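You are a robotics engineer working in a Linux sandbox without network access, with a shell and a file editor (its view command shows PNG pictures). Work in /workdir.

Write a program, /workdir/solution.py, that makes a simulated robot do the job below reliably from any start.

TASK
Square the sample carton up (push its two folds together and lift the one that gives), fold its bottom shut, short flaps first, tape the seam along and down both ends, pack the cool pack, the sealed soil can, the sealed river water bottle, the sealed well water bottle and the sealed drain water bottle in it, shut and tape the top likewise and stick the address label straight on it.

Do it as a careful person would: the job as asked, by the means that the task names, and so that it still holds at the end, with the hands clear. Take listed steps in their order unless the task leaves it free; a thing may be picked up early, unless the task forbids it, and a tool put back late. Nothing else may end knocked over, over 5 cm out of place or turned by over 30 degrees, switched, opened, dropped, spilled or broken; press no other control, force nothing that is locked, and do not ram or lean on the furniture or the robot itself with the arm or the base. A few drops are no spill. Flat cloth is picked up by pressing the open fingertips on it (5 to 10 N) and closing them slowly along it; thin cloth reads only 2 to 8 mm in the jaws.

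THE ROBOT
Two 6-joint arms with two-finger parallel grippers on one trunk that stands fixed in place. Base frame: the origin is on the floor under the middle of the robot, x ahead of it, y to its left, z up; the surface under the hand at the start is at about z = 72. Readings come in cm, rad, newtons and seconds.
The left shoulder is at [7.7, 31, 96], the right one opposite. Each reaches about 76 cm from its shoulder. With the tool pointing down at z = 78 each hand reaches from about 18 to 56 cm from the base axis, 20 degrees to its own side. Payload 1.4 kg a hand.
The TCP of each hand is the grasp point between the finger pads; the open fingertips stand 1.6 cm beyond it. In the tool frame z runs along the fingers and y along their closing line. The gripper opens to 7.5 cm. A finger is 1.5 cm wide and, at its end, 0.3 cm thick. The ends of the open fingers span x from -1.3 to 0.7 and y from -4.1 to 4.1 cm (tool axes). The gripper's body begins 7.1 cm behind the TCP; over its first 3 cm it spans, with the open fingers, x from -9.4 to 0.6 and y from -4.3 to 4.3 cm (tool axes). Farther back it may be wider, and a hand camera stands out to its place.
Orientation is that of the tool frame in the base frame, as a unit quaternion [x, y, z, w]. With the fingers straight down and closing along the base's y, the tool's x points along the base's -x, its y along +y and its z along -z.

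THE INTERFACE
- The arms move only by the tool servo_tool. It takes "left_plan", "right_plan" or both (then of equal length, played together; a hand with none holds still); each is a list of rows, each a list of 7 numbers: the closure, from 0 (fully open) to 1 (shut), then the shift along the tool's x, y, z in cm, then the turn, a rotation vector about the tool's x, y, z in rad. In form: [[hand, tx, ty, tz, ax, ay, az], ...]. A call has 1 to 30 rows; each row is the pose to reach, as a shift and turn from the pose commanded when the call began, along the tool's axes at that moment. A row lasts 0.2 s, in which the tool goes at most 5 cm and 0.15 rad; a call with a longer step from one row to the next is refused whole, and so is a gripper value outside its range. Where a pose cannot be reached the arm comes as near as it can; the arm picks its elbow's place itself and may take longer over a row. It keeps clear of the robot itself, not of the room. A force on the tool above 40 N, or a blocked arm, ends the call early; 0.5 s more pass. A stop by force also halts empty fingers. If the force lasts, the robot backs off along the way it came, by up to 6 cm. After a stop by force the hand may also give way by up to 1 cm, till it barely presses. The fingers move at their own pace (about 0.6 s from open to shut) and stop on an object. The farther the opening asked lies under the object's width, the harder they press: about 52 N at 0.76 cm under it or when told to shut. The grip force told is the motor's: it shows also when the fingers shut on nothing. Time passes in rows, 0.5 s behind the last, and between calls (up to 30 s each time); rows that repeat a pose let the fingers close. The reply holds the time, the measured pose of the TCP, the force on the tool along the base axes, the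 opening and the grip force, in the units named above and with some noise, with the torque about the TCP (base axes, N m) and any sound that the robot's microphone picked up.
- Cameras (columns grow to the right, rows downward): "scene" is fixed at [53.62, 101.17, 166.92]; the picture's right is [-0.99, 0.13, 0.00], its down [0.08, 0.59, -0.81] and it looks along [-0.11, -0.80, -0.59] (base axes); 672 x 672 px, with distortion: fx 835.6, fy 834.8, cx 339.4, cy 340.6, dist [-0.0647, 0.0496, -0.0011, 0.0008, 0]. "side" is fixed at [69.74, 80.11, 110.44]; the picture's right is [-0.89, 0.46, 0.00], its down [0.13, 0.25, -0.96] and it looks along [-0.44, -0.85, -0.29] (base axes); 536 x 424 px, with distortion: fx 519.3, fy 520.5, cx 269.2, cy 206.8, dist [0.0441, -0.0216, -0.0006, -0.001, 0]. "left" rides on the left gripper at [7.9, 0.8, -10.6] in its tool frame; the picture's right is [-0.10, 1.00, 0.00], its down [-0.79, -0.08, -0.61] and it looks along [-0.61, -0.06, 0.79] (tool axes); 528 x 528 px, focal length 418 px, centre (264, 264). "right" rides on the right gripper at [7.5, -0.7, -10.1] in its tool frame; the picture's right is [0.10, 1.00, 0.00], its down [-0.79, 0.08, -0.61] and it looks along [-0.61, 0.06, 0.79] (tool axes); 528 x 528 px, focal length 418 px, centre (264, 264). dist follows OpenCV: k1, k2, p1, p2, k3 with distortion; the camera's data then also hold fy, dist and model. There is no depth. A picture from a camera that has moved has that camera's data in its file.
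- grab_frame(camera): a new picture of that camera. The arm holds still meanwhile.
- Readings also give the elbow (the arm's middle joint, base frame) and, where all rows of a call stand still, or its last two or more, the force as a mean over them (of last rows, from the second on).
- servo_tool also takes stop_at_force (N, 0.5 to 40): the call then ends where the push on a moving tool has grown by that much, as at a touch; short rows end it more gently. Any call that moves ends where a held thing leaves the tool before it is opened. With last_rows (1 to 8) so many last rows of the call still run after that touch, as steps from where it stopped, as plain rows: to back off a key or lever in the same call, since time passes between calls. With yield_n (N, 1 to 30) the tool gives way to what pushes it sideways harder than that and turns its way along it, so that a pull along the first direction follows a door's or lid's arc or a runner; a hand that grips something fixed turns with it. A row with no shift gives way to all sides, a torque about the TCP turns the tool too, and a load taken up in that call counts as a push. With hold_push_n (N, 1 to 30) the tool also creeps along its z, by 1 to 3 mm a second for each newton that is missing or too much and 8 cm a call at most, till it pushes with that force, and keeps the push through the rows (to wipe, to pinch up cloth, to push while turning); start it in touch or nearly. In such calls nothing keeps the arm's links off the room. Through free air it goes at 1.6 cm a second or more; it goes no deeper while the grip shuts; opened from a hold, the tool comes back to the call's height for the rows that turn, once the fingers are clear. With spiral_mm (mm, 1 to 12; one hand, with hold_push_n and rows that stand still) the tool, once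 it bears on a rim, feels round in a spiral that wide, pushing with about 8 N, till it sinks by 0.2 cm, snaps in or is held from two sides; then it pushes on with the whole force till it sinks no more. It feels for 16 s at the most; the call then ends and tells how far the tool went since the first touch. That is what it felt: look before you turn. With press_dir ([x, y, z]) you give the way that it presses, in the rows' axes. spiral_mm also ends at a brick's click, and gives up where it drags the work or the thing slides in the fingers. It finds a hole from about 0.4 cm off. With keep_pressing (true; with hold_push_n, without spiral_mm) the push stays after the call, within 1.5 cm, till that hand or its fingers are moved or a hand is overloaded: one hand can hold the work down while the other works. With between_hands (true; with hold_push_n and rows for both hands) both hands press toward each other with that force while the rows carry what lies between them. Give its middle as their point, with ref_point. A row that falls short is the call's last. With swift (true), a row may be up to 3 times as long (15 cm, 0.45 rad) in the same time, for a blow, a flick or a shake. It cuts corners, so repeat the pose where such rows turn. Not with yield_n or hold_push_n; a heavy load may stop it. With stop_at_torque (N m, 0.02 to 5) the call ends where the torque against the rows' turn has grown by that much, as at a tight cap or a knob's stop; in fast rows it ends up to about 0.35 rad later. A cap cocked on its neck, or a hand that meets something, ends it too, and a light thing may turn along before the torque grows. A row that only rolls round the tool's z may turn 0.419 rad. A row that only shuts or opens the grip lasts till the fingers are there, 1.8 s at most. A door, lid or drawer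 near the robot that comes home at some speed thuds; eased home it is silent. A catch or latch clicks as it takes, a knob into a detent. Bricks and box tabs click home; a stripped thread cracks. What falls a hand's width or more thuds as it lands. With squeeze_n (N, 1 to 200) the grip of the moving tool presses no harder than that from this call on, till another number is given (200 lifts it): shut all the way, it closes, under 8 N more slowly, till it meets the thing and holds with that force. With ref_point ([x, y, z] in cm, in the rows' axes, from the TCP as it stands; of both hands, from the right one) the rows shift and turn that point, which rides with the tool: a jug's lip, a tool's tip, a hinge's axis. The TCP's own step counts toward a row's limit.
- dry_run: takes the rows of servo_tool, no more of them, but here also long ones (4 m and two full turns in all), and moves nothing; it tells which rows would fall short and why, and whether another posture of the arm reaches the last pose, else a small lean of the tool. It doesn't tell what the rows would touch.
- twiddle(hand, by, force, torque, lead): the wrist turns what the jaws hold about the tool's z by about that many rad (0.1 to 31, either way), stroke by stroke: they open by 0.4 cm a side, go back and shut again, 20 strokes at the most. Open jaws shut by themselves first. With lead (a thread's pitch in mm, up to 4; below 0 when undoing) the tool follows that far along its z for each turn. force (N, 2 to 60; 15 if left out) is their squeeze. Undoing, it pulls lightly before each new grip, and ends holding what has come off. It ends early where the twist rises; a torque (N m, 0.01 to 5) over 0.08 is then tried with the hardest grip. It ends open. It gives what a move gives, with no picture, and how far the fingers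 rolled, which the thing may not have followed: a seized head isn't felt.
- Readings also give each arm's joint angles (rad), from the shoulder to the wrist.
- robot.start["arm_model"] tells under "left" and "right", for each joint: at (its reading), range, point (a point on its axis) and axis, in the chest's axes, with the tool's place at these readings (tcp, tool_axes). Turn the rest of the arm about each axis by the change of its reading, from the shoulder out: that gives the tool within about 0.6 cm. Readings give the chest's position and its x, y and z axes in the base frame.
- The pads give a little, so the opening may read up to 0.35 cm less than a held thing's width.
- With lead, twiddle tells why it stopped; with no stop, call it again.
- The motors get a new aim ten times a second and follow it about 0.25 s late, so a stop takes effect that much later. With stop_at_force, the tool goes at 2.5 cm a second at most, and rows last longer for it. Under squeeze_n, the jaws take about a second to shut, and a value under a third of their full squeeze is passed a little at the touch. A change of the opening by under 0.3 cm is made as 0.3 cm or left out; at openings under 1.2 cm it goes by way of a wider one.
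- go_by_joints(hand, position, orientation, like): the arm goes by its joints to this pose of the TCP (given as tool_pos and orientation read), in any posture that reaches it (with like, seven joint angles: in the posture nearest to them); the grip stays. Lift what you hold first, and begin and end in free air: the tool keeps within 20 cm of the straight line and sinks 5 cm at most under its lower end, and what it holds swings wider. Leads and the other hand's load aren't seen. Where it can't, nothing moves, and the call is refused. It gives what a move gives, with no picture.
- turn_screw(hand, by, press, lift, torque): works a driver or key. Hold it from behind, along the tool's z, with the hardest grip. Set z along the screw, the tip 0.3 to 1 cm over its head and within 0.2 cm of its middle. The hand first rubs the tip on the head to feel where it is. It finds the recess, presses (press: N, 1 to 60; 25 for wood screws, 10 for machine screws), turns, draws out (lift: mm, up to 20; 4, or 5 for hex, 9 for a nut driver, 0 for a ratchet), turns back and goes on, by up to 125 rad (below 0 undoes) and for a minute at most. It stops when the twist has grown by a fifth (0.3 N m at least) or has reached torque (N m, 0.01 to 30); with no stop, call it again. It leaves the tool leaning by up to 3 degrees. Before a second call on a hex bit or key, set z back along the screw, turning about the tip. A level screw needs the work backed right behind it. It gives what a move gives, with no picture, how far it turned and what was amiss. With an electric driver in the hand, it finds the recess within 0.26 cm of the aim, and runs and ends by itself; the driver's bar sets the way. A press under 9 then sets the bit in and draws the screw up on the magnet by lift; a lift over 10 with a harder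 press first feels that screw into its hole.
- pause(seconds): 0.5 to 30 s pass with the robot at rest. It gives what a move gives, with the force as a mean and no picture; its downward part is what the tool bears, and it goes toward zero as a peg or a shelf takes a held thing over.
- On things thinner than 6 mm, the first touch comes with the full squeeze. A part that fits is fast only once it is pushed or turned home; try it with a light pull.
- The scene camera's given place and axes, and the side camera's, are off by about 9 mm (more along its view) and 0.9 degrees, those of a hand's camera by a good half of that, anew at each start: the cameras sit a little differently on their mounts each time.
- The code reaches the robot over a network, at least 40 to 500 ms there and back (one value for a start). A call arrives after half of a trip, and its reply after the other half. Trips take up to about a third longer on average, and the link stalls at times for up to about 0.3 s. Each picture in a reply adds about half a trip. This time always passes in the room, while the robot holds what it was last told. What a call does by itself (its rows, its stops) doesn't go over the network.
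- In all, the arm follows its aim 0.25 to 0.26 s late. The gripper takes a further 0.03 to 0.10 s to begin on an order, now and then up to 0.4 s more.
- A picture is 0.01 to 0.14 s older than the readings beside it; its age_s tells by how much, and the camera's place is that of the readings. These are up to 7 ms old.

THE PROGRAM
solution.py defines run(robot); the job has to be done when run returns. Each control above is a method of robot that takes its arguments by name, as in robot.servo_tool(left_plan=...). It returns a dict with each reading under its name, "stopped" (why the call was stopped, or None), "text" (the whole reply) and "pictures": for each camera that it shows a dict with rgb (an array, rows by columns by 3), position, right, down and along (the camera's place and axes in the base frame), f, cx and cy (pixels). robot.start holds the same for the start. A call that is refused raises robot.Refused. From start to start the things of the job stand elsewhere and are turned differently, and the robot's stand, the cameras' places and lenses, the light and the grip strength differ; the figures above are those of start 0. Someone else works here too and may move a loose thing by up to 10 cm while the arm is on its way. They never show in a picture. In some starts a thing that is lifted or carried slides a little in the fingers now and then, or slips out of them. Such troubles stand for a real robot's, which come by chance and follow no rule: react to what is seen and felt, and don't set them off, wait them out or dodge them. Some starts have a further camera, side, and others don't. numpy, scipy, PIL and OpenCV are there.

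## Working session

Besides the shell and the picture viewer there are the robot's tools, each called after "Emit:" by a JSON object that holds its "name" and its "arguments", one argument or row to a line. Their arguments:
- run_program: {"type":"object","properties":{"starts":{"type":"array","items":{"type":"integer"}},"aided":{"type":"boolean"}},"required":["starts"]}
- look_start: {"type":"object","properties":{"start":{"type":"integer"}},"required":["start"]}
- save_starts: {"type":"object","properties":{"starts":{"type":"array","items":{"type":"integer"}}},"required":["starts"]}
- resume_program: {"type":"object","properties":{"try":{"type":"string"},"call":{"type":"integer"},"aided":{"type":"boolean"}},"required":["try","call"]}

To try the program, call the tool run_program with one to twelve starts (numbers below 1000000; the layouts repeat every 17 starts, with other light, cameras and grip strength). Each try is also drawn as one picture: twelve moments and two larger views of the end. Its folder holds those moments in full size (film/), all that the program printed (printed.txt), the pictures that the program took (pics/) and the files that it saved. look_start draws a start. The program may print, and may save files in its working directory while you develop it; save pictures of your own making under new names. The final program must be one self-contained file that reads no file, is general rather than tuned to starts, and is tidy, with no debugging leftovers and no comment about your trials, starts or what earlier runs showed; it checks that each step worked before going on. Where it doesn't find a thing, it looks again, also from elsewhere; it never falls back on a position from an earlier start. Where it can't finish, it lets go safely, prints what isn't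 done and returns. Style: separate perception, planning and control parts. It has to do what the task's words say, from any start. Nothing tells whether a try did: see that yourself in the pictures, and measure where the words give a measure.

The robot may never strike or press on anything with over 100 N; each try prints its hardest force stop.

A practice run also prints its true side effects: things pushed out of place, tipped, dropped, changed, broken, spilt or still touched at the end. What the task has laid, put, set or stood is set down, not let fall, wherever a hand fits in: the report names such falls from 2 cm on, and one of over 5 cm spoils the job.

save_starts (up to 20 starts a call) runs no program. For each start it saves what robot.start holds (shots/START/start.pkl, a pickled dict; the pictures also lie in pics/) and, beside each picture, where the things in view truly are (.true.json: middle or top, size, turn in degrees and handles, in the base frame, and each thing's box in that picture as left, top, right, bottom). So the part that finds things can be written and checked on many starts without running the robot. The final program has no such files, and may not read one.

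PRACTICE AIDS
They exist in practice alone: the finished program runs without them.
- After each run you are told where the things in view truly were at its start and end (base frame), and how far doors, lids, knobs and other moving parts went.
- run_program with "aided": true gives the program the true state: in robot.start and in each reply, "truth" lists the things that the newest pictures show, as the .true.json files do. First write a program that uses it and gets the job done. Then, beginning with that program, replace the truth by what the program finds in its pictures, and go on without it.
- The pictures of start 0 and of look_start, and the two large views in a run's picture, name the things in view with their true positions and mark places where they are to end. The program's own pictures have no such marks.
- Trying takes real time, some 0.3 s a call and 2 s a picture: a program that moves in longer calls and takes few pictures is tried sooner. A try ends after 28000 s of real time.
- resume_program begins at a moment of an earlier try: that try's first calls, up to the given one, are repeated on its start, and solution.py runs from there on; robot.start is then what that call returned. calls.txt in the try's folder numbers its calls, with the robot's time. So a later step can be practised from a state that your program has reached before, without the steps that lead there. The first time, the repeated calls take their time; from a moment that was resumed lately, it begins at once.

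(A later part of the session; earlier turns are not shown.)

View /workdir/tmp/z.png

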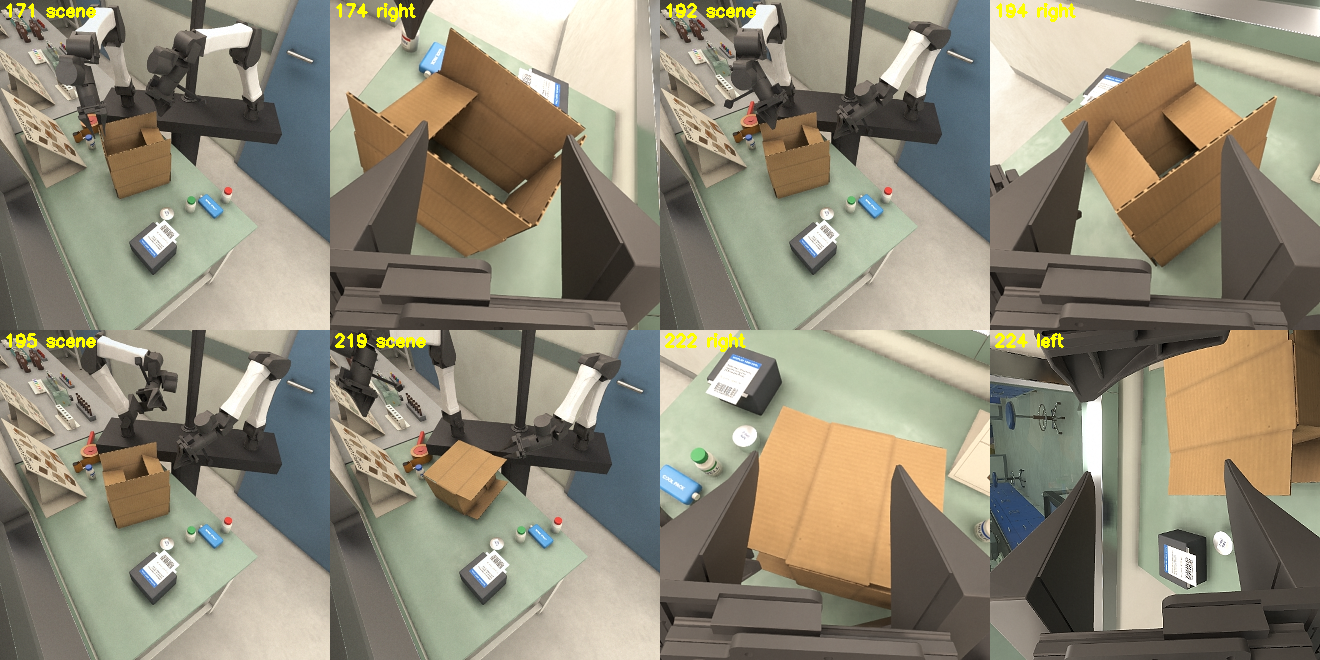

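```bash
cd /workdir; python3 - <<'EOF'
import cv2,numpy as np
a=cv2.imread('runs/148_start140/film/07_554s.png'); b=cv2.imread('runs/148_start140/pics/195_scene.png'); c=cv2.imread('runs/148_start140/pics/219_scene.png')
print(a.shape,b.shape)
a=cv2.resize(a,(672,672))
cv2.imwrite('tmp/z.png',np.hstack([cv2.resize(i[130:430,130:430],(440,440),interpolation=cv2.INTER_CUBIC) for i in (b,a,c)]))
EOF
grep -n "ROLL_LONG" -A3 src/f_motions.py | head -30; sed -n 281,332p runs/146_start124/log.txt | cut -c1-190
```

```text
244:ROLL_LONG = {side: Motion(LEFT, roll_long(side), (12, 20, 28, 38, 48)) for side in (FAR_SIDE, NEAR_SIDE)}
245-SHUT_LONG = {LEFT: Motion(LEFT, shut_long(FAR_SIDE), (0,), (55, 48, 40)),
246-             RIGHT: Motion(RIGHT, shut_long(NEAR_SIDE), (145, 130, 110), (38, 46))}
247-
   T [29.7, -17.9, 85.1] yaw -61 tilt 90 | Rb=109
#279 bend:3036 R 41,-19,87 e0.3,-0.8,0.2 a3 g0.0 F1,-2,-3 | L 31,-3,88 e0.0,0.1,-0.5 a1 g0.0 F-1,2,0 
   T [30.1, -18.0, 85.1] yaw -60 tilt 90 | Rb=117
#280 fold_short:3072 R 41,-20,102 e0.1,-0.1,0.1 a0 g0.0 | L 31,-3,88 e0.1,0.0,-0.3 a1 g0.0 
   T [29.9, -17.7, 85.1] yaw -61 tilt 90 | Rb=66
#281 fold_backed:3078 L 30,-0,90 e-0.0,-0.0,-0.0 a0 g0.0 
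#283 look_at:2565 R 26,-17,110 e-0.0,0.0,0.0 a1 g7.5 
   box  [ 37.7 -13.7 -62.6  89.2  64.2   9.7  68.2  -4.3] err [ 0.5  0.3 -1.6  1.6  nan 11.1  8.2 -2.9] 0.66
   off river[  1.1  -0.3 -90. ] well [1.8 0.1 0. ]
== checkpoint 284 5 fold the short bottom flaps  cpu=3 t=621
#286 park:2509 L 37,51,111 e-0.1,-0.0,-0.0 a0 g0.0 
#287 trap_shorts:3137 R 18,-13,102 e0.2,-0.5,-0.2 a4 g0.0 
#288 trap_shorts:3137 R 33,-10,101 e0.0,-0.1,-0.1 a0 g0.0 
#289 trap_shorts:3138 R 33,-10,92 e-0.2,-0.1,-0.3 a2 g0.0 F0,0,-4 
   T [30.0, -18.1, 85.1] yaw -60 tilt 90 | Lb=80 Rb=71
#290 trap_shorts:3139 R 33,-10,90 e-0.3,-0.2,-0.6 a2 g0.0 F0,0,-8 
   T [29.9, -18.2, 85.1] yaw -60 tilt 90 | Lb=101 Rb=90
#291 trap_shorts:3141 R 33,-10,90 e-0.3,-0.2,-0.6 a2 g0.0 F0,0,-6 
#292 pinch_long:3110 L 37,3,96 e0.0,0.0,0.2 a0 g4.5 
#293 pinch_long:3111 L 40,-3,96 e-0.2,0.1,-0.2 a1 g4.5 
#294 pinch_long:3112 L 40,-3,96 e-0.1,-0.0,-0.0 a1 g0.3 
   T [30.0, -18.1, 85.1] yaw -61 tilt 90 | Bb=8 Bw=92 Lw=88
#295 trap_shorts:3144 L 37,-4,94 e-0.1,-0.0,0.1 a0 g0.3 F0,0,-4 
   T [30.0, -18.1, 85.1] yaw -62 tilt 90 | Bb=48
#296 trap_shorts:3145 R 33,-10,103 e0.3,-0.0,-0.2 a1 g0.0 
   T [30.0, -18.1, 85.1] yaw -62 tilt 90 | Bt=2 Lb=86 Rb=88
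#297 finish_long:3125 L 36,-5,92 e-0.1,-0.0,0.0 a1 g0.2 F0,0,-4 
   T [29.9, -17.9, 85.1] yaw -62 tilt 90 | Bb=75 Lb=88
#298 finish_long:3127 L 38,-4,95 e0.0,0.0,-0.0 a0 g0.2 
   T [30.1, -17.8, 85.1] yaw -62 tilt 90 | Bb=40 Lb=84
#299 finish_long:3128 L 38,-4,95 e0.0,0.0,-0.1 a0 g2.6 
   T [30.1, -17.8, 85.1] yaw -62 tilt 90 | Bb=36
#300 finish_long:3129 L 35,2,95 e-0.0,0.0,0.1 a0 g2.6 
   T [30.1, -17.8, 85.1] yaw -62 tilt 90 | Rw=88
#301 park:2509 R 37,-51,111 e-0.1,-0.1,0.2 a0 g0.0 
#302 pinch_long:3110 L 23,-5,96 e-0.1,0.2,0.1 a0 g4.5 
#303 pinch_long:3111 L 26,-10,96 e-0.2,0.0,-0.2 a1 g4.5 
#304 pinch_long:3112 L 26,-10,96 e-0.2,0.0,-0.2 a1 g0.2 
   T [29.9, -18.0, 85.1] yaw -62 tilt 89 |
#305 finish_long:3125 L 31,-7,92 e-0.1,0.1,-0.2 a1 g0.2 F0,0,-4 
   T [30.1, -17.9, 85.1] yaw -61 tilt 90 | Bb=28 Fb=76 Lb=89
#306 finish_long:3127 L 30,-8,95 e-0.1,0.2,-0.2 a0 g0.2 
   T [29.9, -17.9, 85.1] yaw -62 tilt 90 | Fb=40 Lb=87 Rb=86
#307 finish_long:3128 L 30,-8,95 e0.0,0.2,-0.2 a0 g2.6 
   T [29.9, -17.9, 85.1] yaw -62 tilt 90 | Fb=37
#308 finish_long:3129 L 27,-2,95 e0.0,-0.0,0.1 a1 g2.6 
#310 look_at:2565 R 26,-22,109 e0.0,-0.0,0.0 a0 g7.5 
   box  [ 38.1 -13.4 -63.7  91.1  88.5  36.3  88.   36.6] err [ 0.9  0.8 -1.7  2.2  2.4  8.1  1.  -0.5] 0.72
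#313 look_at:2565 R 32,-22,109 e-0.1,0.2,-0.0 a0 g7.5 
   box  [ 37.9 -13.5 -62.7  89.6  88.3  32.6  88.   36.7] err [ 0.7  0.7 -0.7  0.8  2.2  4.4  1.  -0.4] 0.79
   off river[  1.1  -0.3 -90. ] well [1.8 0.1 0. ]
== checkpoint 314 6 fold the long bottom flaps  cpu=1 t=696[ WARN:0@0.015] global loadsave.cpp:275 findDecoder imread_('runs/148_start140/pics/195_scene.png'): can't open/read file: check file path/integrity
[ WARN:0@0.015] global loadsave.cpp:275 findDecoder imread_('runs/148_start140/pics/219_scene.png'): can't open/read file: check file path/integrity
Traceback (most recent call last):
  File "<stdin>", line 3, in <module>
AttributeError: 'NoneType' object has no attribute 'shape'
```

View /workdir/tmp/z.png

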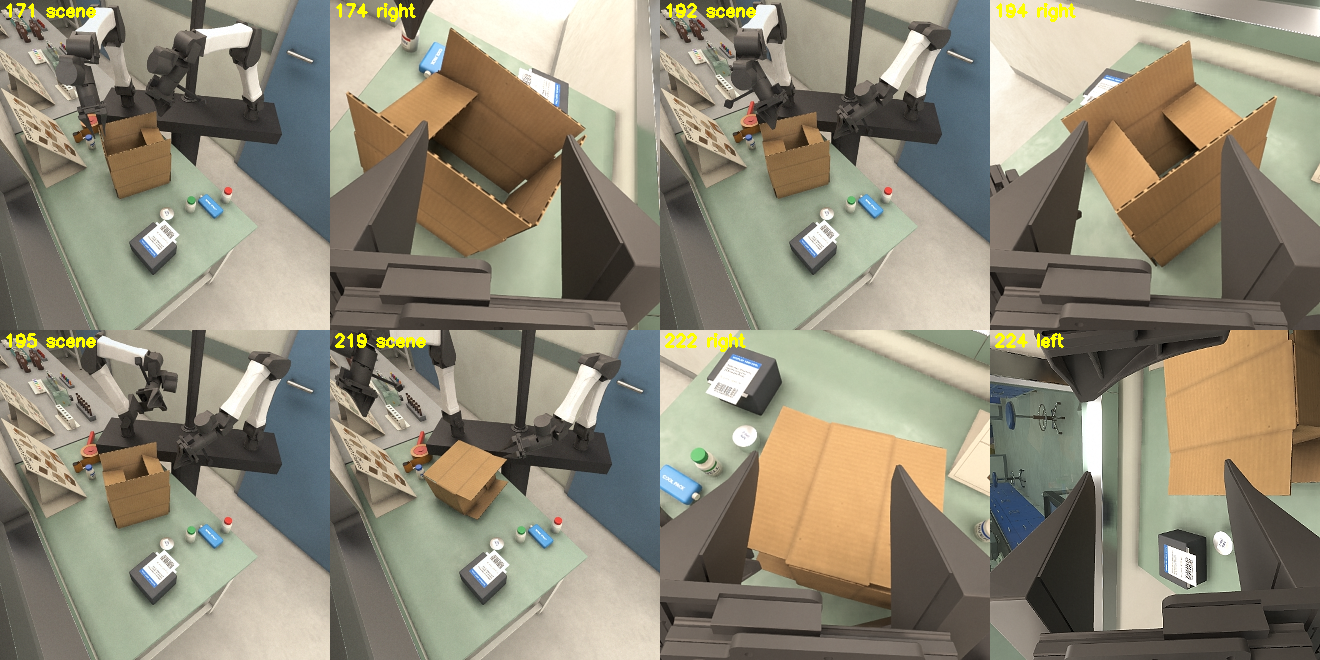

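```bash
cd /workdir; ls runs/148_start140/pics/*scene.png | tr '\n' ' '; python3 - <<'EOF'
import cv2,numpy as np,glob
fs=sorted(glob.glob('runs/148_start140/pics/*scene.png'))
a=cv2.imread('runs/148_start140/film/07_554s.png'); print(a.shape)
n=[int(f.split('/')[-1][:3]) for f in fs]
b=cv2.imread([f for f,k in zip(fs,n) if k<=200][-1]); c=cv2.imread([f for f,k in zip(fs,n) if k>=205][0])
a=cv2.resize(a,(672,672))
cv2.imwrite('tmp/z.png',np.hstack([cv2.resize(i[130:430,130:430],(500,500),interpolation=cv2.INTER_CUBIC) for i in (b,a,c)]))
EOF
```

```text
runs/148_start140/pics/000_scene.png runs/148_start140/pics/017_scene.png runs/148_start140/pics/060_scene.png runs/148_start140/pics/061_scene.png runs/148_start140/pics/066_scene.png runs/148_start140/pics/076_scene.png runs/148_start140/pics/082_scene.png runs/148_start140/pics/085_scene.png runs/148_start140/pics/093_scene.png runs/148_start140/pics/099_scene.png runs/148_start140/pics/106_scene.png runs/148_start140/pics/112_scene.png runs/148_start140/pics/133_scene.png runs/148_start140/pics/136_scene.png runs/148_start140/pics/137_scene.png runs/148_start140/pics/156_scene.png runs/148_start140/pics/163_scene.png runs/148_start140/pics/166_scene.png runs/148_start140/pics/169_scene.png runs/148_start140/pics/198_scene.png runs/148_start140/pics/220_scene.png runs/148_start140/pics/223_scene.png runs/148_start140/pics/249_scene.png runs/148_start140/pics/266_scene.png runs/148_start140/pics/283_scene.png runs/148_start140/pics/300_scene.png runs/148_start140/pics/317_scene.png runs/148_start140/pics/334_scene.png runs/148_start140/pics/350_scene.png runs/148_start140/pics/354_scene.png runs/148_start140/pics/362_scene.png (400, 640, 3)
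```

View /workdir/tmp/z.png

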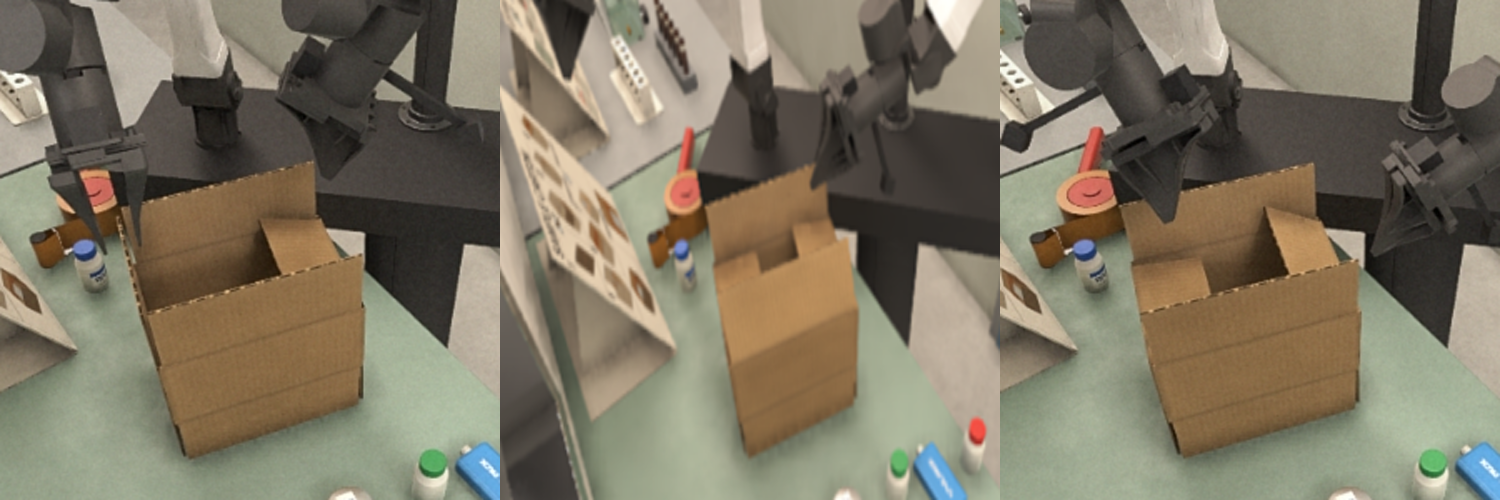

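```bash
cd /workdir; cat src/n_tape.py; cut -d' ' -f4- runs/148_start148/calls.txt | sort | uniq -c; grep -n "cannot" -B6 runs/146_start131/log.txt | cut -c1-200 | head -40
```

```text
class Taper(Folder):
    """Handling the tape gun, and taping a seam."""

    WALL_FORCE, TOP_FORCE = 6.0, 7.5
    SILENCE = 2.7                        # tape that is being laid is heard at least once in so many cm
    line = steer = 0.0                   # where the roller is to run, across the seam, and the aim that keeps it there
    firmness = 1.0                       # how much harder than usual the roller has to be pressed
    heard_at = None                      # where the roller was when the tape was last heard
    slippery = ()                        # the holds that the gun has slipped from
    awkward = ()                         # the places from which taking the gun has not led to a strip
    taped = False                        # a whole strip is laid, and not yet inspected

    def find_gun(self):
        self.find(self.world.gun)
        self.park(LEFT)

    def grasp_gun(self, hold):
        hands, gun = self.hands, self.world.gun
        self.travel(RIGHT, on_gun(gun.place, hold).raised(6.5))
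        gun.place = self.confirm(gun, RIGHT)
        grip = on_gun(gun.place, hold)
        hands.descend(RIGHT, grip.raised(4), grip)
        hands.grip(RIGHT, 0)
        if abs(hold.gap - 2.2 - hands.gap(RIGHT)) > 0.5:
            raise Setback('the tape gun is not in the fingers')

    def release_gun(self, hold, place):
        self.world.gun.place = place
        self.hands.grip(RIGHT, hold.gap)
        self.hands.move(1.5, right=on_gun(place, hold).raised(7))

    def shift_gun(self, hold, path):
        """Slide the gun, with one hold, through these places."""
        self.slippery += (hold,)
        self.grasp_gun(hold)
        self.hands.move(0.8, 3, right=[on_gun(place, hold).opened(0) for place in path])
        self.hands.settle(RIGHT, within=0.4)
        if self.hands.gap(RIGHT) > hold.gap - 2.7:
            self.slippery = self.slippery[:-1]
        self.release_gun(hold, path[-1])
        self.find_gun()

    def stage_gun(self):
        """Slide the gun to where the hand can take it as taping needs it. Returns whether it lies there."""
        world, arm = self.world, self.arms[RIGHT]
        self.find_gun()
        world.gun_home = world.gun_home or world.gun.place
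        for shifts, least in enumerate((0.6, 0.3, 0.1, -0.1, -0.3, -0.6)):
            room = room_to_lift(arm, [world.gun.place], world.solids(world.gun))[0]
            ample = room - handicap([world.gun.place], self.awkward)[0] > least
            if ample and (shifts or self.work or off_work([world.gun.place]) > 24):
                break
            lattice = GunLattice(world, arm)
            shift = shifts < 5 and lattice.plan_shift(lattice.readiness(self.awkward), self.slippery)
            if not shift:
                break
            self.shift_gun(*shift)
        return room > -0.8

    def return_gun(self):
        """Slide the gun back to its own place."""
        world = self.world
        self.find_gun()
        for limit in (0.45, 0.65, 0.7, 0.75):
            if misplacement(world.gun.place, world.gun_home) > limit:
                lattice = GunLattice(world, self.arms[RIGHT])
                merits = -3 * lattice.misplacement - 20 * np.maximum(0, lattice.misplacement - 0.45)
                if shift := lattice.plan_shift(merits, self.slippery):
                    self.shift_gun(*shift)
        if misplacement(world.gun.place, world.gun_home) > 0.9:
            raise Setback('the tape gun is not back in its place')

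    def take_gun(self):
        gun = self.world.gun
        self.awkward += (gun.place,)
        self.grasp_gun(GUN_GRIP)
        self.hands.loads[RIGHT] = HELD_GUN
        self.hands.move(1.0, right=lifting_way(self.arms[RIGHT], gun.place, self.world.solids(gun)))

    def holds_gun(self):
        return self.hands.loads[RIGHT].weight == HELD_GUN.weight

    def lose_gun(self):
        """The gun has slipped out: expect it under the place where it was."""
        pose = self.hands.pose(RIGHT)
        yaw = bearing((pose.rot @ GUN_GRIP.rot.T)[:, 0])
        self.world.gun.place = Place(*pose.point(in_hand(GUN_GRIP, ZERO))[:2], yaw)
        self.hands.loads[RIGHT] = Load()

    def lay_gun(self):
        hands, gun, place = self.hands, self.world.gun, self.world.gun.place
        near, low, high = lifting_way(self.arms[RIGHT], place, self.world.solids(gun))
        self.travel(RIGHT, high, without=(gun,))
        hands.move(1.2, right=low.raised(0.5))
        hands.move(CREEP, right=[near, near.raised(-0.8).pushing(-HELD_GUN.weight * Z, at=HELD_GUN.centre)])
        hands.loads[RIGHT] = Load()
        hands.targets[RIGHT] = hands.targets[RIGHT].slack()
        self.release_gun(GUN_GRIP, place)

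    def roll(self, *stops, speed=0.45):
        """Lead the roller through (u, height, force) stops, steering it along its line. Returns its u and height."""
        hands, box = self.hands, self.world.carton
        hands.sounds = ''
        hands.move(speed, 2.5, right=[roller_at(box, u, height, self.firmness * force, *lean).shifted(
            (self.line + self.steer) * box.place.v) for u, height, force, *lean in stops])
        u, v, height = box.place.local(hands.pose(RIGHT).point(HELD_ROLLER)) - box.top * Z
        off = np.hypot(u - stops[-1][0], height - stops[-1][1])
        if abs(v - self.line) > 3 or off > 4.5:
            raise Setback('the roller has left the seam')
        self.steer += (0.7 if off < 2 else 0.3) * (self.line - v)
        if hands.heard('rip'):
            self.heard_at = np.array([u, height])
        return u, height

    def seek(self, first, *stops):
        """The tape takes only under a firm push close to the seam: go over some stops again till it is heard."""
        line, self.firmness = self.line, 1.42
        for aside in (0, 1.1, -1.1, 2.2, -2.2):
            self.line = line + aside
            self.roll(first)
            self.heard_at = None
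            for stop in stops:
                reached = self.roll(stop)
            if self.heard_at is not None:
                return reached
        raise Setback('the tape does not take')

    def lay(self, stops):
        """Roll the strip on through stops, listening to it. Returns the roller's last u and height."""
        for index, stop in enumerate(stops):
            reached = self.roll(stop)
            if index > 1 and norm(reached - self.heard_at) > self.SILENCE:
                reached = self.seek(*stops[max(0, index - 3):index + 1])
            if self.hands.heard('snap'):
                raise Setback('the tape has torn')
        return reached

    def roll_up_right_end(self):
        """Start the strip on the right wall and bring it over the edge. Returns the roller's place on the top."""
        push, self.line, self.steer, self.firmness, self.heard_at = -self.WALL_FORCE * X, 0.0, 0.0, 1.0, None
        off, on = (ROLLER_U + 1, -TAPE_DOWN, ZERO), (ROLLER_U, -TAPE_DOWN, push)
        self.roll(off)
        wall, _ = self.roll((ROLLER_U, -TAPE_DOWN, ZERO), on, speed=CREEP)
        if abs(wall - ROLLER_U) > 2:
            raise Setback('the carton gave way to the roller')
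        rising = [(wall, height, push) for height in (-TAPE_DOWN + 0.4, -2.8)]
        self.roll(*rising)
        if self.heard_at is None:
            self.seek(off, on, *rising)
        self.roll((wall, -1, push))
        self.firmness = 1.0
        self.roll((wall, -0.2, push / 2))
        for height in np.arange(0.8, 3.5, 0.5):
            if self.roll((wall, height, push / 2.5))[0] < wall - 1.5:
                return self.roll((wall - 2.2, height, ZERO), (wall - 2.2, ROLLER_RADIUS, -self.TOP_FORCE * Z))
        raise Setback('the roller did not get over the edge')

    def roll_down_left_end(self, top):
        """Bring the strip over the left edge and down the wall, and tip the gun till its blade cuts."""
        push, level, self.firmness = self.WALL_FORCE * X, top - ROLLER_RADIUS, 1.0
        for u in np.arange(-END_U + 1, -END_U - 4, -0.6):
            if self.roll((u, top, -self.WALL_FORCE * Z))[1] < top - 0.7:
                break
        self.roll((-ROLLER_U - 0.4, level - 2.3, ZERO))
        wall, _ = self.roll((-ROLLER_U, level - 2.3, push), speed=CREEP)
        if self.hands.heard('snap'):
            raise Setback('the tape has torn')
        wall, _ = self.lay([(wall, level - depth, push) for depth in np.linspace(2, TAPE_DOWN - 0.4, 3)])
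        end, sounds = level - TAPE_DOWN, ''
        for lean in np.arange(END_LEAN, CUT_LEAN - 7, -4):
            self.roll((wall, end, push, lean))
            sounds += self.hands.sounds
            if sounds.rfind('snap') > sounds.rfind('rip'):
                return self.roll((wall, end, ZERO, lean), (wall - 3, end, ZERO, lean), speed=1)
        raise Setback('the tape was not cut')

    def tape_seam(self):
        """With the flaps held shut: run the tape up the right end, along the seam and down the left end."""
        hands, box, press = self.hands, self.world.carton, -self.TOP_FORCE * Z
        holder = hands.targets[LEFT].slack()
        above, pin = self.way(PIN_DOWN, box, other=taping_spheres(self.arms[RIGHT], box))
        self.travel(RIGHT, roller_at(box, ROLLER_U + 4, -TAPE_DOWN), without=(self.world.gun,))
        edge, top = self.roll_up_right_end()
        self.lay([(u, top, press - 0.7 * X) for u in np.linspace(edge - 1, HANDOVER_U, 5)])
        self.awkward = self.awkward[:-1]
        self.roll((HANDOVER_U, top, max(1, 1.3 / self.firmness) * press))
        hands.move(1.2, left=[holder, holder.raised(4).shifted(-5 * box.place.u), above, pin.raised(1.5)])
        hands.move(CREEP, left=[pin, pin.pushing(-3 * Z)])
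        if hands.lag(LEFT)[2] < -1.2:
            raise Setback('the carton is not under the finger')
        hands.bear_down(LEFT, hold_force(box))
        _, top = self.lay([(u, top, press) for u in np.linspace(HANDOVER_U, -END_U + 2, 11)])
        self.roll_down_left_end(top)
        hands.move(1.2, left=[pin, above, above.raised(5)])
        self.park(LEFT)
        hands.move(1.5, right=hands.targets[RIGHT].raised(TAPE_DOWN + 5))

    def looks_shut(self, *hands):
        shut = self.world.carton = self.world.carton.at(angles=[90] * 4)
        box = self.find_box(2, 4, hands, or_else=shut.sprung())
        if min(box.angles[FAR_SIDE], box.angles[NEAR_SIDE]) > 76:
            self.world.carton = box.at(angles=[90] * 4)
        return self.world.carton is not box

    def seal(self):
        """Shut the long flaps and tape them; then see that they stay shut by themselves."""
        if not self.taped:
            if not self.stage_gun():
                raise Setback('the tape gun cannot be taken')
            self.shut_longs()
            if not self.looks_shut(RIGHT):
                raise Setback('a long flap has slipped from under the fingers')
            self.take_gun()
            self.tape_seam()
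            self.taped = True
            self.lay_gun()
        self.park(*HANDS)
        shut, self.taped = self.looks_shut(*HANDS), False
        if not shut:
            raise Setback('the tape does not hold')
      5 go_by_joints
    227 grab_frame
    949 servo_tool
579-#612 roll:3288 R 34,-2,110 e0.2,-0.5,-0.3 a1 g2.2 F0,0,-8 | roller 0.2,-0.1,1.5  heard: rip
580-#613 roll:3288 R 32,1,109 e0.4,-0.3,-0.3 a2 g2.2 F0,0,-8 | roller -1.2,0.1,1.5  heard: rip
581-#614 roll:3288 R 29,3,107 e0.2,-0.4,-0.4 a1 g2.2 F0,0,-8 | roller -2.7,-0.1,1.4 
582-#615 roll:3288 R 27,5,106 e0.2,-0.3,-0.4 a1 g2.2 F0,0,-8 | roller -4.1,0.1,1.4  heard: rip
583-#616 roll:3288 R 25,7,104 e0.2,-0.3,-0.3 a1 g2.2 F0,0,-8 | roller -5.6,0.1,1.4  heard: rip
584-#617 roll:3288 R 23,9,102 e0.2,-0.2,-0.1 a1 g2.2 F0,0,-8 | roller -7.1,0.2,1.3  heard: rip
585:#619 roll:3288 R 21,11,100 e0.7,-0.5,0.4 a3 g2.2 F0,0,-8 | roller -8.2,0.2,1.2 STOP the arm cannot go there
586:Setback while trying to tape the bottom: the arm cannot go there
--
649-#690 roll:3288 R 32,1,108 e0.4,-0.4,-0.3 a1 g2.2 F0,0,-8 | roller -1.1,0.0,1.1  heard: rip
650-#691 roll:3288 R 30,4,107 e0.3,-0.3,-0.3 a1 g2.2 F0,0,-8 | roller -2.6,0.0,1.1  heard: rip
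651-#692 roll:3288 R 27,6,106 e0.3,-0.2,-0.4 a1 g2.2 F0,0,-8 | roller -4.0,0.1,1.1 
652-#693 roll:3288 R 25,8,104 e0.4,-0.4,-0.3 a1 g2.2 F0,0,-8 | roller -5.3,0.0,1.1  heard: rip
653-#694 roll:3288 R 23,10,102 e0.4,-0.3,-0.1 a1 g2.2 F0,0,-8 | roller -6.8,0.2,1.1  heard: rip
654-#695 roll:3288 R 21,11,100 e0.5,-0.1,0.1 a1 g2.2 F0,0,-8 | roller -8.2,0.2,1.1  heard: rip
655:#697 roll:3288 R 20,12,99 e1.9,-1.1,0.9 a4 g2.2 F0,0,-8 | roller -8.2,0.3,1.1 STOP the arm cannot go there
656:Setback while trying to tape the bottom: the arm cannot go there
--
733-#789 roll:3288 R 32,3,108 e0.2,-0.4,-0.4 a2 g2.2 F0,0,-8 | roller -0.9,-0.2,0.8  heard: rip
734-#790 roll:3288 R 30,5,107 e0.3,-0.6,-0.5 a2 g2.2 F0,0,-8 | roller -2.2,-0.1,0.8  heard: rip
735-#791 roll:3288 R 28,7,105 e0.2,-0.6,-0.5 a3 g2.2 F0,0,-8 | roller -3.5,-0.1,0.9 
736-#792 roll:3288 R 26,10,103 e0.2,-0.4,-0.4 a2 g2.2 F0,0,-8 | roller -5.2,0.2,0.9  heard: rip
737-#793 roll:3288 R 24,11,101 e0.2,-0.4,-0.3 a1 g2.2 F0,0,-8 | roller -6.7,0.2,0.9  heard: rip
738-#794 roll:3288 R 22,13,99 e0.3,-0.3,-0.1 a1 g2.2 F0,0,-8 | roller -8.1,0.2,1.0  heard: rip
739:#796 roll:3288 R 20,14,98 e1.5,-1.3,0.6 a2 g2.2 F0,0,-8 | roller -8.2,0.2,0.9 STOP the arm cannot go there
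740:Setback while trying to tape the bottom: the arm cannot go there
```

View /workdir/runs/148_start148/film.png

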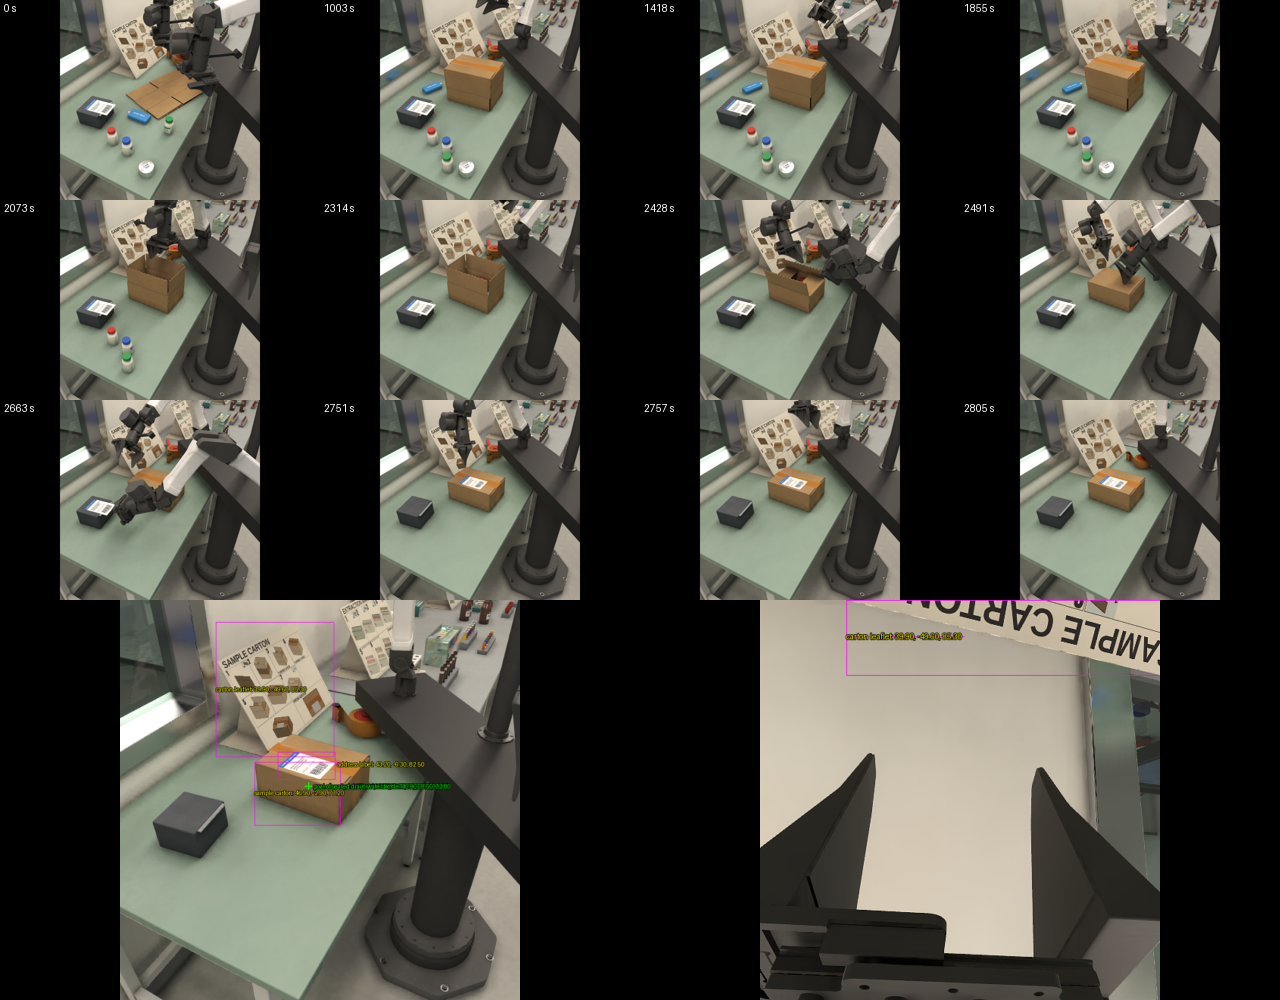

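```bash
cd /workdir; cat src/b_robot.py; cd dev; ./show roller_at taping_spheres tape_way pin_down Motion plan_layout; grep -n "PIN_DOWN\|TAPE_RUN\|= Motion(" ../src/*.py | cut -c1-200
```

```text
# =====================================================================================================
# Model of the robot
# =====================================================================================================

JOINT_LOW = np.array([-2.583, -1.536, 0.035, -1.536, 0.035, -2.059])
JOINT_HIGH = np.array([3.019, 2.059, 2.86, 1.536, 3.107, 2.059])     # a fully folded elbow reads false forces
STIFFNESS = np.array([80, 80, 80, 10, 10, 10.0])                    # N m / rad
STICTION = np.radians([0.3, 0.55, 0.5, 0.35, 0.5, 0.45])            # how far a moving joint trails
FLEX = np.array([1, 1, 1, 3, 3, 3]) / 1000                          # rad / N m, unseen by the motors
PLAY = np.array([2.6, 2.6, 2.6, 2, 4.5, 4.5]) / 1000                # rad to either side, unseen too
UPPER_ARM, FOREARM, WRIST = 26.4, np.array([24.5, 0, 6.0]), 7.4
TCP = np.array([4.4, 0, 16.63])                                     # from the wrist, in tool axes
FULL_GAP = 7.5

# Spheres that cover the hand: x, y, z, radius. A finger's y counts from its pad.
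FINGER = np.array([
    [0.1, 0.2, 1.15, 0.5], [-0.1, 0.3, 0.2, 0.75], [-1.4, 0.3, -0.3, 0.6], [-0.3, 0.5, -1.2, 1.0],
    [-2.4, 0.5, -1.4, 0.9], [-0.6, 0.9, -2.9, 1.4], [-3.0, 0.8, -3.0, 1.3], [-5.2, 0.8, -3.4, 1.1],
    [-7.3, 1.0, -4.4, 1.1], [-0.8, 1.4, -5.0, 1.7], [-3.5, 1.4, -5.0, 1.7], [-6.2, 1.4, -5.4, 1.6],
    [-8.4, 1.5, -5.2, 1.3], [-0.9, 2.0, -6.6, 1.7], [-8.0, 2.0, -6.4, 1.6]])
PALM = np.array([[x, y, -7.6, 1.9] for x in (-1, -4.4, -7.8) for y in (-3, 0, 3)] + [
    [-8, 0, -10.3, 2], [-4.4, 0, -11, 3.1], [-4.4, 0, -14, 3.1], [-4.4, 0, -17, 3.3],
    [1, 0, -12.2, 0.9], [4.5, 0, -12.2, 0.9], [8.2, 0, -12, 1.9]])
HAND = np.vstack([FINGER, FINGER * [1, -1, 1, 1], PALM])
HAND_SIDE = np.r_[np.ones(len(FINGER)), -np.ones(len(FINGER)), np.zeros(len(PALM))]
RADII = np.r_[HAND[:, 3], 3.3, 3.8, 3.5, 4.0, [3.2] * 5, 4.5, [3.3] * 4]
WIDE_RADII = RADII + np.r_[np.zeros(len(HAND) + 3), [3.0] * 6, 5.0, np.zeros(4)]         # kept between the two arms
FROM_TIP = np.r_[norm(HAND[:, :3] - TIP), np.full(len(RADII) - len(HAND), 20.0)]

BEAM = Solid([3.8, 0, 82.4], [11.9, 43.3, 2.6])
TILTS = np.radians(grid(*[(-20, -14, -9, -5, -2, 0, 2, 5, 9, 14, 20)] * 3))
TRUNK = [BEAM, Solid.post(0, 0, 6.5, 0, 85), Solid.post(-3.5, 0, 2.5, 85, 170)]
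SHOULDERS = [Solid.post(6, y, 4.5, 85, 99) for y in (30, -30)]


def hand_spheres(pos, rot, gap):
    local = HAND[:, :3] + np.asarray(gap, float)[..., None, None] / 2 * HAND_SIDE[:, None] * Y
    return pos[..., None, :] + local @ np.swapaxes(rot, -1, -2)


class Arm:
    """Kinematics of one arm. Methods take single postures or arrays of them."""

    def __init__(self, side):
        self.sign = -1 if side == LEFT else 1
        self.base = np.array([6.0, -30.0 * self.sign, 96.0])
        self.offset = np.zeros(6)            # true joint angles less their readings

    def chain(self, q):
        """Points on the six joint axes, the axes, the forearm's axes and the tool's."""
        yaw = spin(2, self.sign * q[..., 0])
        shoulder = self.base + 2 * yaw[..., 0]
        elbow = shoulder + UPPER_ARM * (yaw @ spin(1, q[..., 1]))[..., 2]
        forearm = yaw @ spin(1, q[..., 1] + q[..., 2] - math.pi / 2)
        knuckle = elbow + forearm @ FOREARM
        link = forearm @ spin(1, q[..., 3])
        wrist = knuckle + WRIST * link[..., 0]
        tool = (link @ spin(2, self.sign * (math.pi / 2 - q[..., 4])) @ spin(0, self.sign * q[..., 5])
                @ spin(1, math.pi / 2))
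        points = np.stack([self.base + 0 * wrist, shoulder, elbow, knuckle, wrist, wrist], -2)
        axes = np.stack([self.sign * yaw[..., 2], yaw[..., 1], yaw[..., 1], yaw[..., 1],
                         -self.sign * link[..., 2], self.sign * tool[..., 2]], -2)
        return points, axes, forearm, tool

    def pose(self, q):
        points, _, _, tool = self.chain(q)
        return points[..., 5, :] + tool @ TCP, tool

    def solve(self, pos, rot):
        """Joint angles for a pose, and how far (rad) they keep from the arm's limits."""
        d = pos - rot @ TCP - self.base
        yaw = np.arctan2(d[..., 1], d[..., 0])
        out = heading(np.degrees(yaw))
        x, y, z = (np.broadcast_to(rot[..., i], d.shape) for i in range(3))
        sideways = np.arcsin(np.clip((z * np.cross(Z, out)).sum(-1), -1, 1))
        dip = np.arctan2(-z[..., 2], (z * out).sum(-1))
        radial = np.hypot(d[..., 0], d[..., 1]) - 2 - WRIST * np.cos(dip)
        rise = d[..., 2] + WRIST * np.sin(dip)
        span, length = np.hypot(radial, rise), norm(FOREARM)
        bend = np.arccos(np.clip((span ** 2 - UPPER_ARM ** 2 - length ** 2) / (2 * UPPER_ARM * length), -1, 1))
        lift = np.arctan2(radial, rise) - np.arctan2(length * np.sin(bend), UPPER_ARM + length * np.cos(bend))
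        elbow = bend + math.atan2(FOREARM[2], FOREARM[0])
        up = out * np.sin(dip)[..., None] + Z * np.cos(dip)[..., None]
        roll = np.arctan2((y * up).sum(-1), -(x * up).sum(-1))
        pitch = wrap(dip - lift - elbow + math.pi / 2, 2 * math.pi)
        q = np.stack([self.sign * yaw, lift, elbow, pitch, math.pi / 2 - self.sign * sideways,
                      self.sign * roll], -1)
        return q, np.minimum(self.leeway(q), np.minimum(UPPER_ARM + length - span, norm(d[..., :2]) - 6) / 10)

    def within_reach(self, target):
        """The target, tilted about its fingertips as little as it takes for the arm to get there."""
        if self.solve(target.pos, target.rot)[1] > 0:
            return target
        rots = from_rotvec(TILTS) @ target.rot
        leeway = self.solve(target.point() - rots @ TIP, rots)[1]
        return Target.tip(target.point(), rots[(10 * np.minimum(leeway, 0.02) - norm(TILTS)).argmax()], target.gap)

    def leeway(self, q):
        reading = q - self.offset
        return np.minimum(reading - JOINT_LOW, JOINT_HIGH - reading).min(-1)

    def torques(self, q, wrench):
        """Joint torques (N m) that exert a wrench at the TCP."""
        points, axes, _, tool = self.chain(q)
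        lever = ((points[..., 5, :] + tool @ TCP)[..., None, :] - points) / 100
        return (axes * (np.cross(lever, wrench[..., None, :3]) + wrench[..., None, 3:])).sum(-1)

    def pressing(self, target):
        """The posture to ask for so that the soft arm exerts a target's wrench there."""
        q = self.solve(target.pos, target.rot)[0]
        return q + self.torques(q, target.wrench) / STIFFNESS

    def weight_torques(self, q):
        """Joint torques (N m) that bear the arm's own weight."""
        points, axes, _, tool = self.chain(q)
        shoulder, elbow, knuckle, wrist = (points[..., i, :] for i in range(1, 5))
        links = ((12.0, (shoulder + elbow) / 2, 2), (8.5, (elbow + knuckle) / 2, 3),
                 (4.5, (knuckle + wrist) / 2, 4), (9.0, wrist + 5 * tool[..., 2], 6))
        return sum(weight * (axes * np.cross(centre[..., None, :] - points, Z / 100)).sum(-1)
                   * (np.arange(6) < bearers) for weight, centre, bearers in links)

    def bending(self, q, wrench, drag):
        """True joint angles less their readings, in this posture and under this wrench."""
        torques = self.weight_torques(q) + self.torques(q, wrench)
        return self.offset - FLEX * torques - PLAY * np.tanh(torques / 0.12 + drag * [3, 0, 0, 0, 0, 0])

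    def spheres(self, q, gap=0.0):
        """Centres of the spheres that cover the hand and the arm; RADII has their sizes."""
        points, axes, forearm, tool = self.chain(q)
        shoulder, elbow, knuckle, wrist = (points[..., i, :] for i in range(1, 5))
        up, crook = -self.sign * axes[..., 4, :], elbow + FOREARM[2] * forearm[..., 2]
        links = ([wrist + 3.5 * up, wrist + 6.5 * up, (wrist + knuckle) / 2 + 2 * up]
                 + [knuckle + (crook - knuckle) * t for t in np.arange(6) / 5]
                 + [elbow + (shoulder - elbow) * t for t in np.arange(5) / 5])
        return np.concatenate([hand_spheres(wrist + tool @ TCP, tool, gap), np.stack(links, -2)], -2)


def trunk_clearance(arm, q, gap):
    """The robot keeps clear of itself by the joints' readings."""
    spheres, outer = arm.spheres(q - arm.offset, gap), len(HAND) + 6
    return np.minimum(clearance(spheres, RADII, TRUNK),
                      clearance(spheres[..., :outer, :], RADII[:outer], SHOULDERS))


# f_motions.py
class Motion:
    """A step of one hand. way(subject, *style) gives its targets; the styles come best first.
    An awkward style counts as having less room, so it is used only where no other will do.
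    """
    def __init__(self, hand, way, *choices, awkward=lambda *style: False):
        self.hand, self.way, self.styles = hand, way, list(itertools.product(*choices))
        self.awkward = np.array([awkward(*style) for style in self.styles])
    def rate(self, arm, subject, solids, frames=(HOME,), work=(), **conditions):
        """For each frame by which the subject may be moved: the best style and the room along its way."""
        ways = [self.way(subject, *style) for style in self.styles]
        pos, rot, gap = (np.array([[getattr(target, part) for target in way] for way in ways])
                         for part in ('pos', 'rot', 'gap'))
        rooms = np.full((len(frames), len(ways)), 1.5 + room_at_work(pos, rot, gap, work).min(-1) if work else 9.0)
        fit = rooms[0] > min(1.5, rooms.max() - 0.5) if work else rooms[0] > 0
        origins = np.array([frame.origin for frame in frames])[:, None, None]
        axes = np.array([frame.rot for frame in frames])[:, None, None]
        for batch in np.array_split(np.arange(len(frames)), min(len(frames), 1 + len(frames) * pos.size // 30000)):
            poses = origins[batch] + apply(axes[batch], pos[fit] - HOME.origin), axes[batch] @ rot[fit]
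            cells = np.ix_(batch, fit)
            rooms[cells] = np.minimum(rooms[cells], ease(arm, *poses, gap[fit], solids, **conditions).min(-1))
        rooms = np.where(self.awkward, np.minimum(rooms, np.clip(0.4 * rooms, 0, 1)), rooms)
        best = (np.minimum(rooms, 3) - 0.3 * np.linspace(0, 1, len(ways)) - 99 * ~fit).argmax(-1)
        return [self.styles[index] for index in best], rooms[np.arange(len(frames)), best]
    def sweep(self, subject, style):
        """The spheres of the hand along its way."""
        centres = np.vstack([hand_spheres(target.pos, target.rot, target.gap) for target in self.way(subject, *style)])
        return np.c_[centres, np.resize(HAND[:, 3], len(centres))]
# f_motions.py
def roller_at(box, u, height, force=ZERO, lean=None):
    """The hand when the roller's middle is here, over the seam; the handle leans the way it goes."""
    if lean is None:
        at_edge = 78 if box.on_flaps else 70                        # low over the other hand, but clear of the beam
        lean = np.interp(u, (-9, HANDOVER_U), (np.interp(height, (-TAPE_DOWN, -1), (END_LEAN, at_edge)), START_LEAN))
    axes = box.place.rot @ np.array([sin(lean) * X - cos(lean) * Z, cos(lean) * X + sin(lean) * Z, -Y]).T
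    target = Target.tip(box.place.at(u, 0, box.top + height), axes @ GUN_GRIP.rot, 0, HELD_ROLLER)
    return target.pushing(box.place.rot @ force, at=HELD_ROLLER)
# f_motions.py
def taping_spheres(arm, box):
    """The right arm and the gun on their way beyond the handover."""
    return swept_by(arm, [target.opened(HANDLE_WIDTH) for target in seam_way(box)[2:]], HELD_GUN.spheres)
# f_motions.py
def pin_down(box, u, head, dip, roll):
    return [Target.tip(box.place.at(u, 5.8, box.top + height), box.place.aim(head, dip, roll), 0) for height in (4, 0)]
# g_layout.py
def plan_layout(world, arms):
    """Where to square up, where to work, and the spheres that the items have to be clear of."""
    tried, best = [], None
    for merit, work, zone in plan_work(world, arms):
        if len(tried) < (2 if best else 6) and all(work.distance(other) > 4 for other in tried):
            tried.append(work)
            squaring = plan_squaring(world, arms, work, zone)
            if squaring and (not best or merit + squaring[0] > best[0]):
                best = merit + squaring[0], squaring[1], work, squaring[2]
    if not best:
        raise Setback('no room to work in')
    return best[1:]
../src/f_motions.py:78:STOP_FOLD = Motion(LEFT, stop_fold, (46, 52, 60), (15, 0, 30, 42, -20, -35), awkward=lambda dip, head: dip > 55)
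../src/f_motions.py:79:LIFT_FOLD = Motion(RIGHT, lift_fold, (46, 52, 60, 66), (15, 0, 30, 42, 55, 68),
../src/f_motions.py:243:SKI_ON = Motion(RIGHT, ski, (0, 180), (0, 8, 15))
../src/f_motions.py:255:REACH_IN = Motion(RIGHT, reach_in)
../src/f_motions.py:319:TAPE_SEAM = Motion(RIGHT, seam_way)
../src/f_motions.py:320:PIN_DOWN = Motion(LEFT, pin_down, (-4.5, -6, -7.5), (-50, -35, -20), (35, 26), (-40, 0, -80))
../src/f_motions.py:391:DAB_LABEL = Motion(RIGHT, dab_label, (135, 110, 160, 85), (62, 72, 50), (0, 45, -45))
../src/g_layout.py:48:    (style,), (room,) = PIN_DOWN.rate(arms[LEFT], box, solids, other=taping_spheres(arms[RIGHT], box))
../src/g_layout.py:49:    pressing = {LEFT: PIN_DOWN.way(box, *style)[1].pushing(-16 * Z), RIGHT: roller_at(box, -END_U, 1, -3 * Z)}
../src/g_layout.py:234:    motion = Motion(LEFT, way, (28, 20, 36), LABEL_HOLDS, awkward=lambda dip, hold: hold[0] != 0)
../src/n_tape.py:183:        above, pin = self.way(PIN_DOWN, box, other=taping_spheres(self.arms[RIGHT], box))
```

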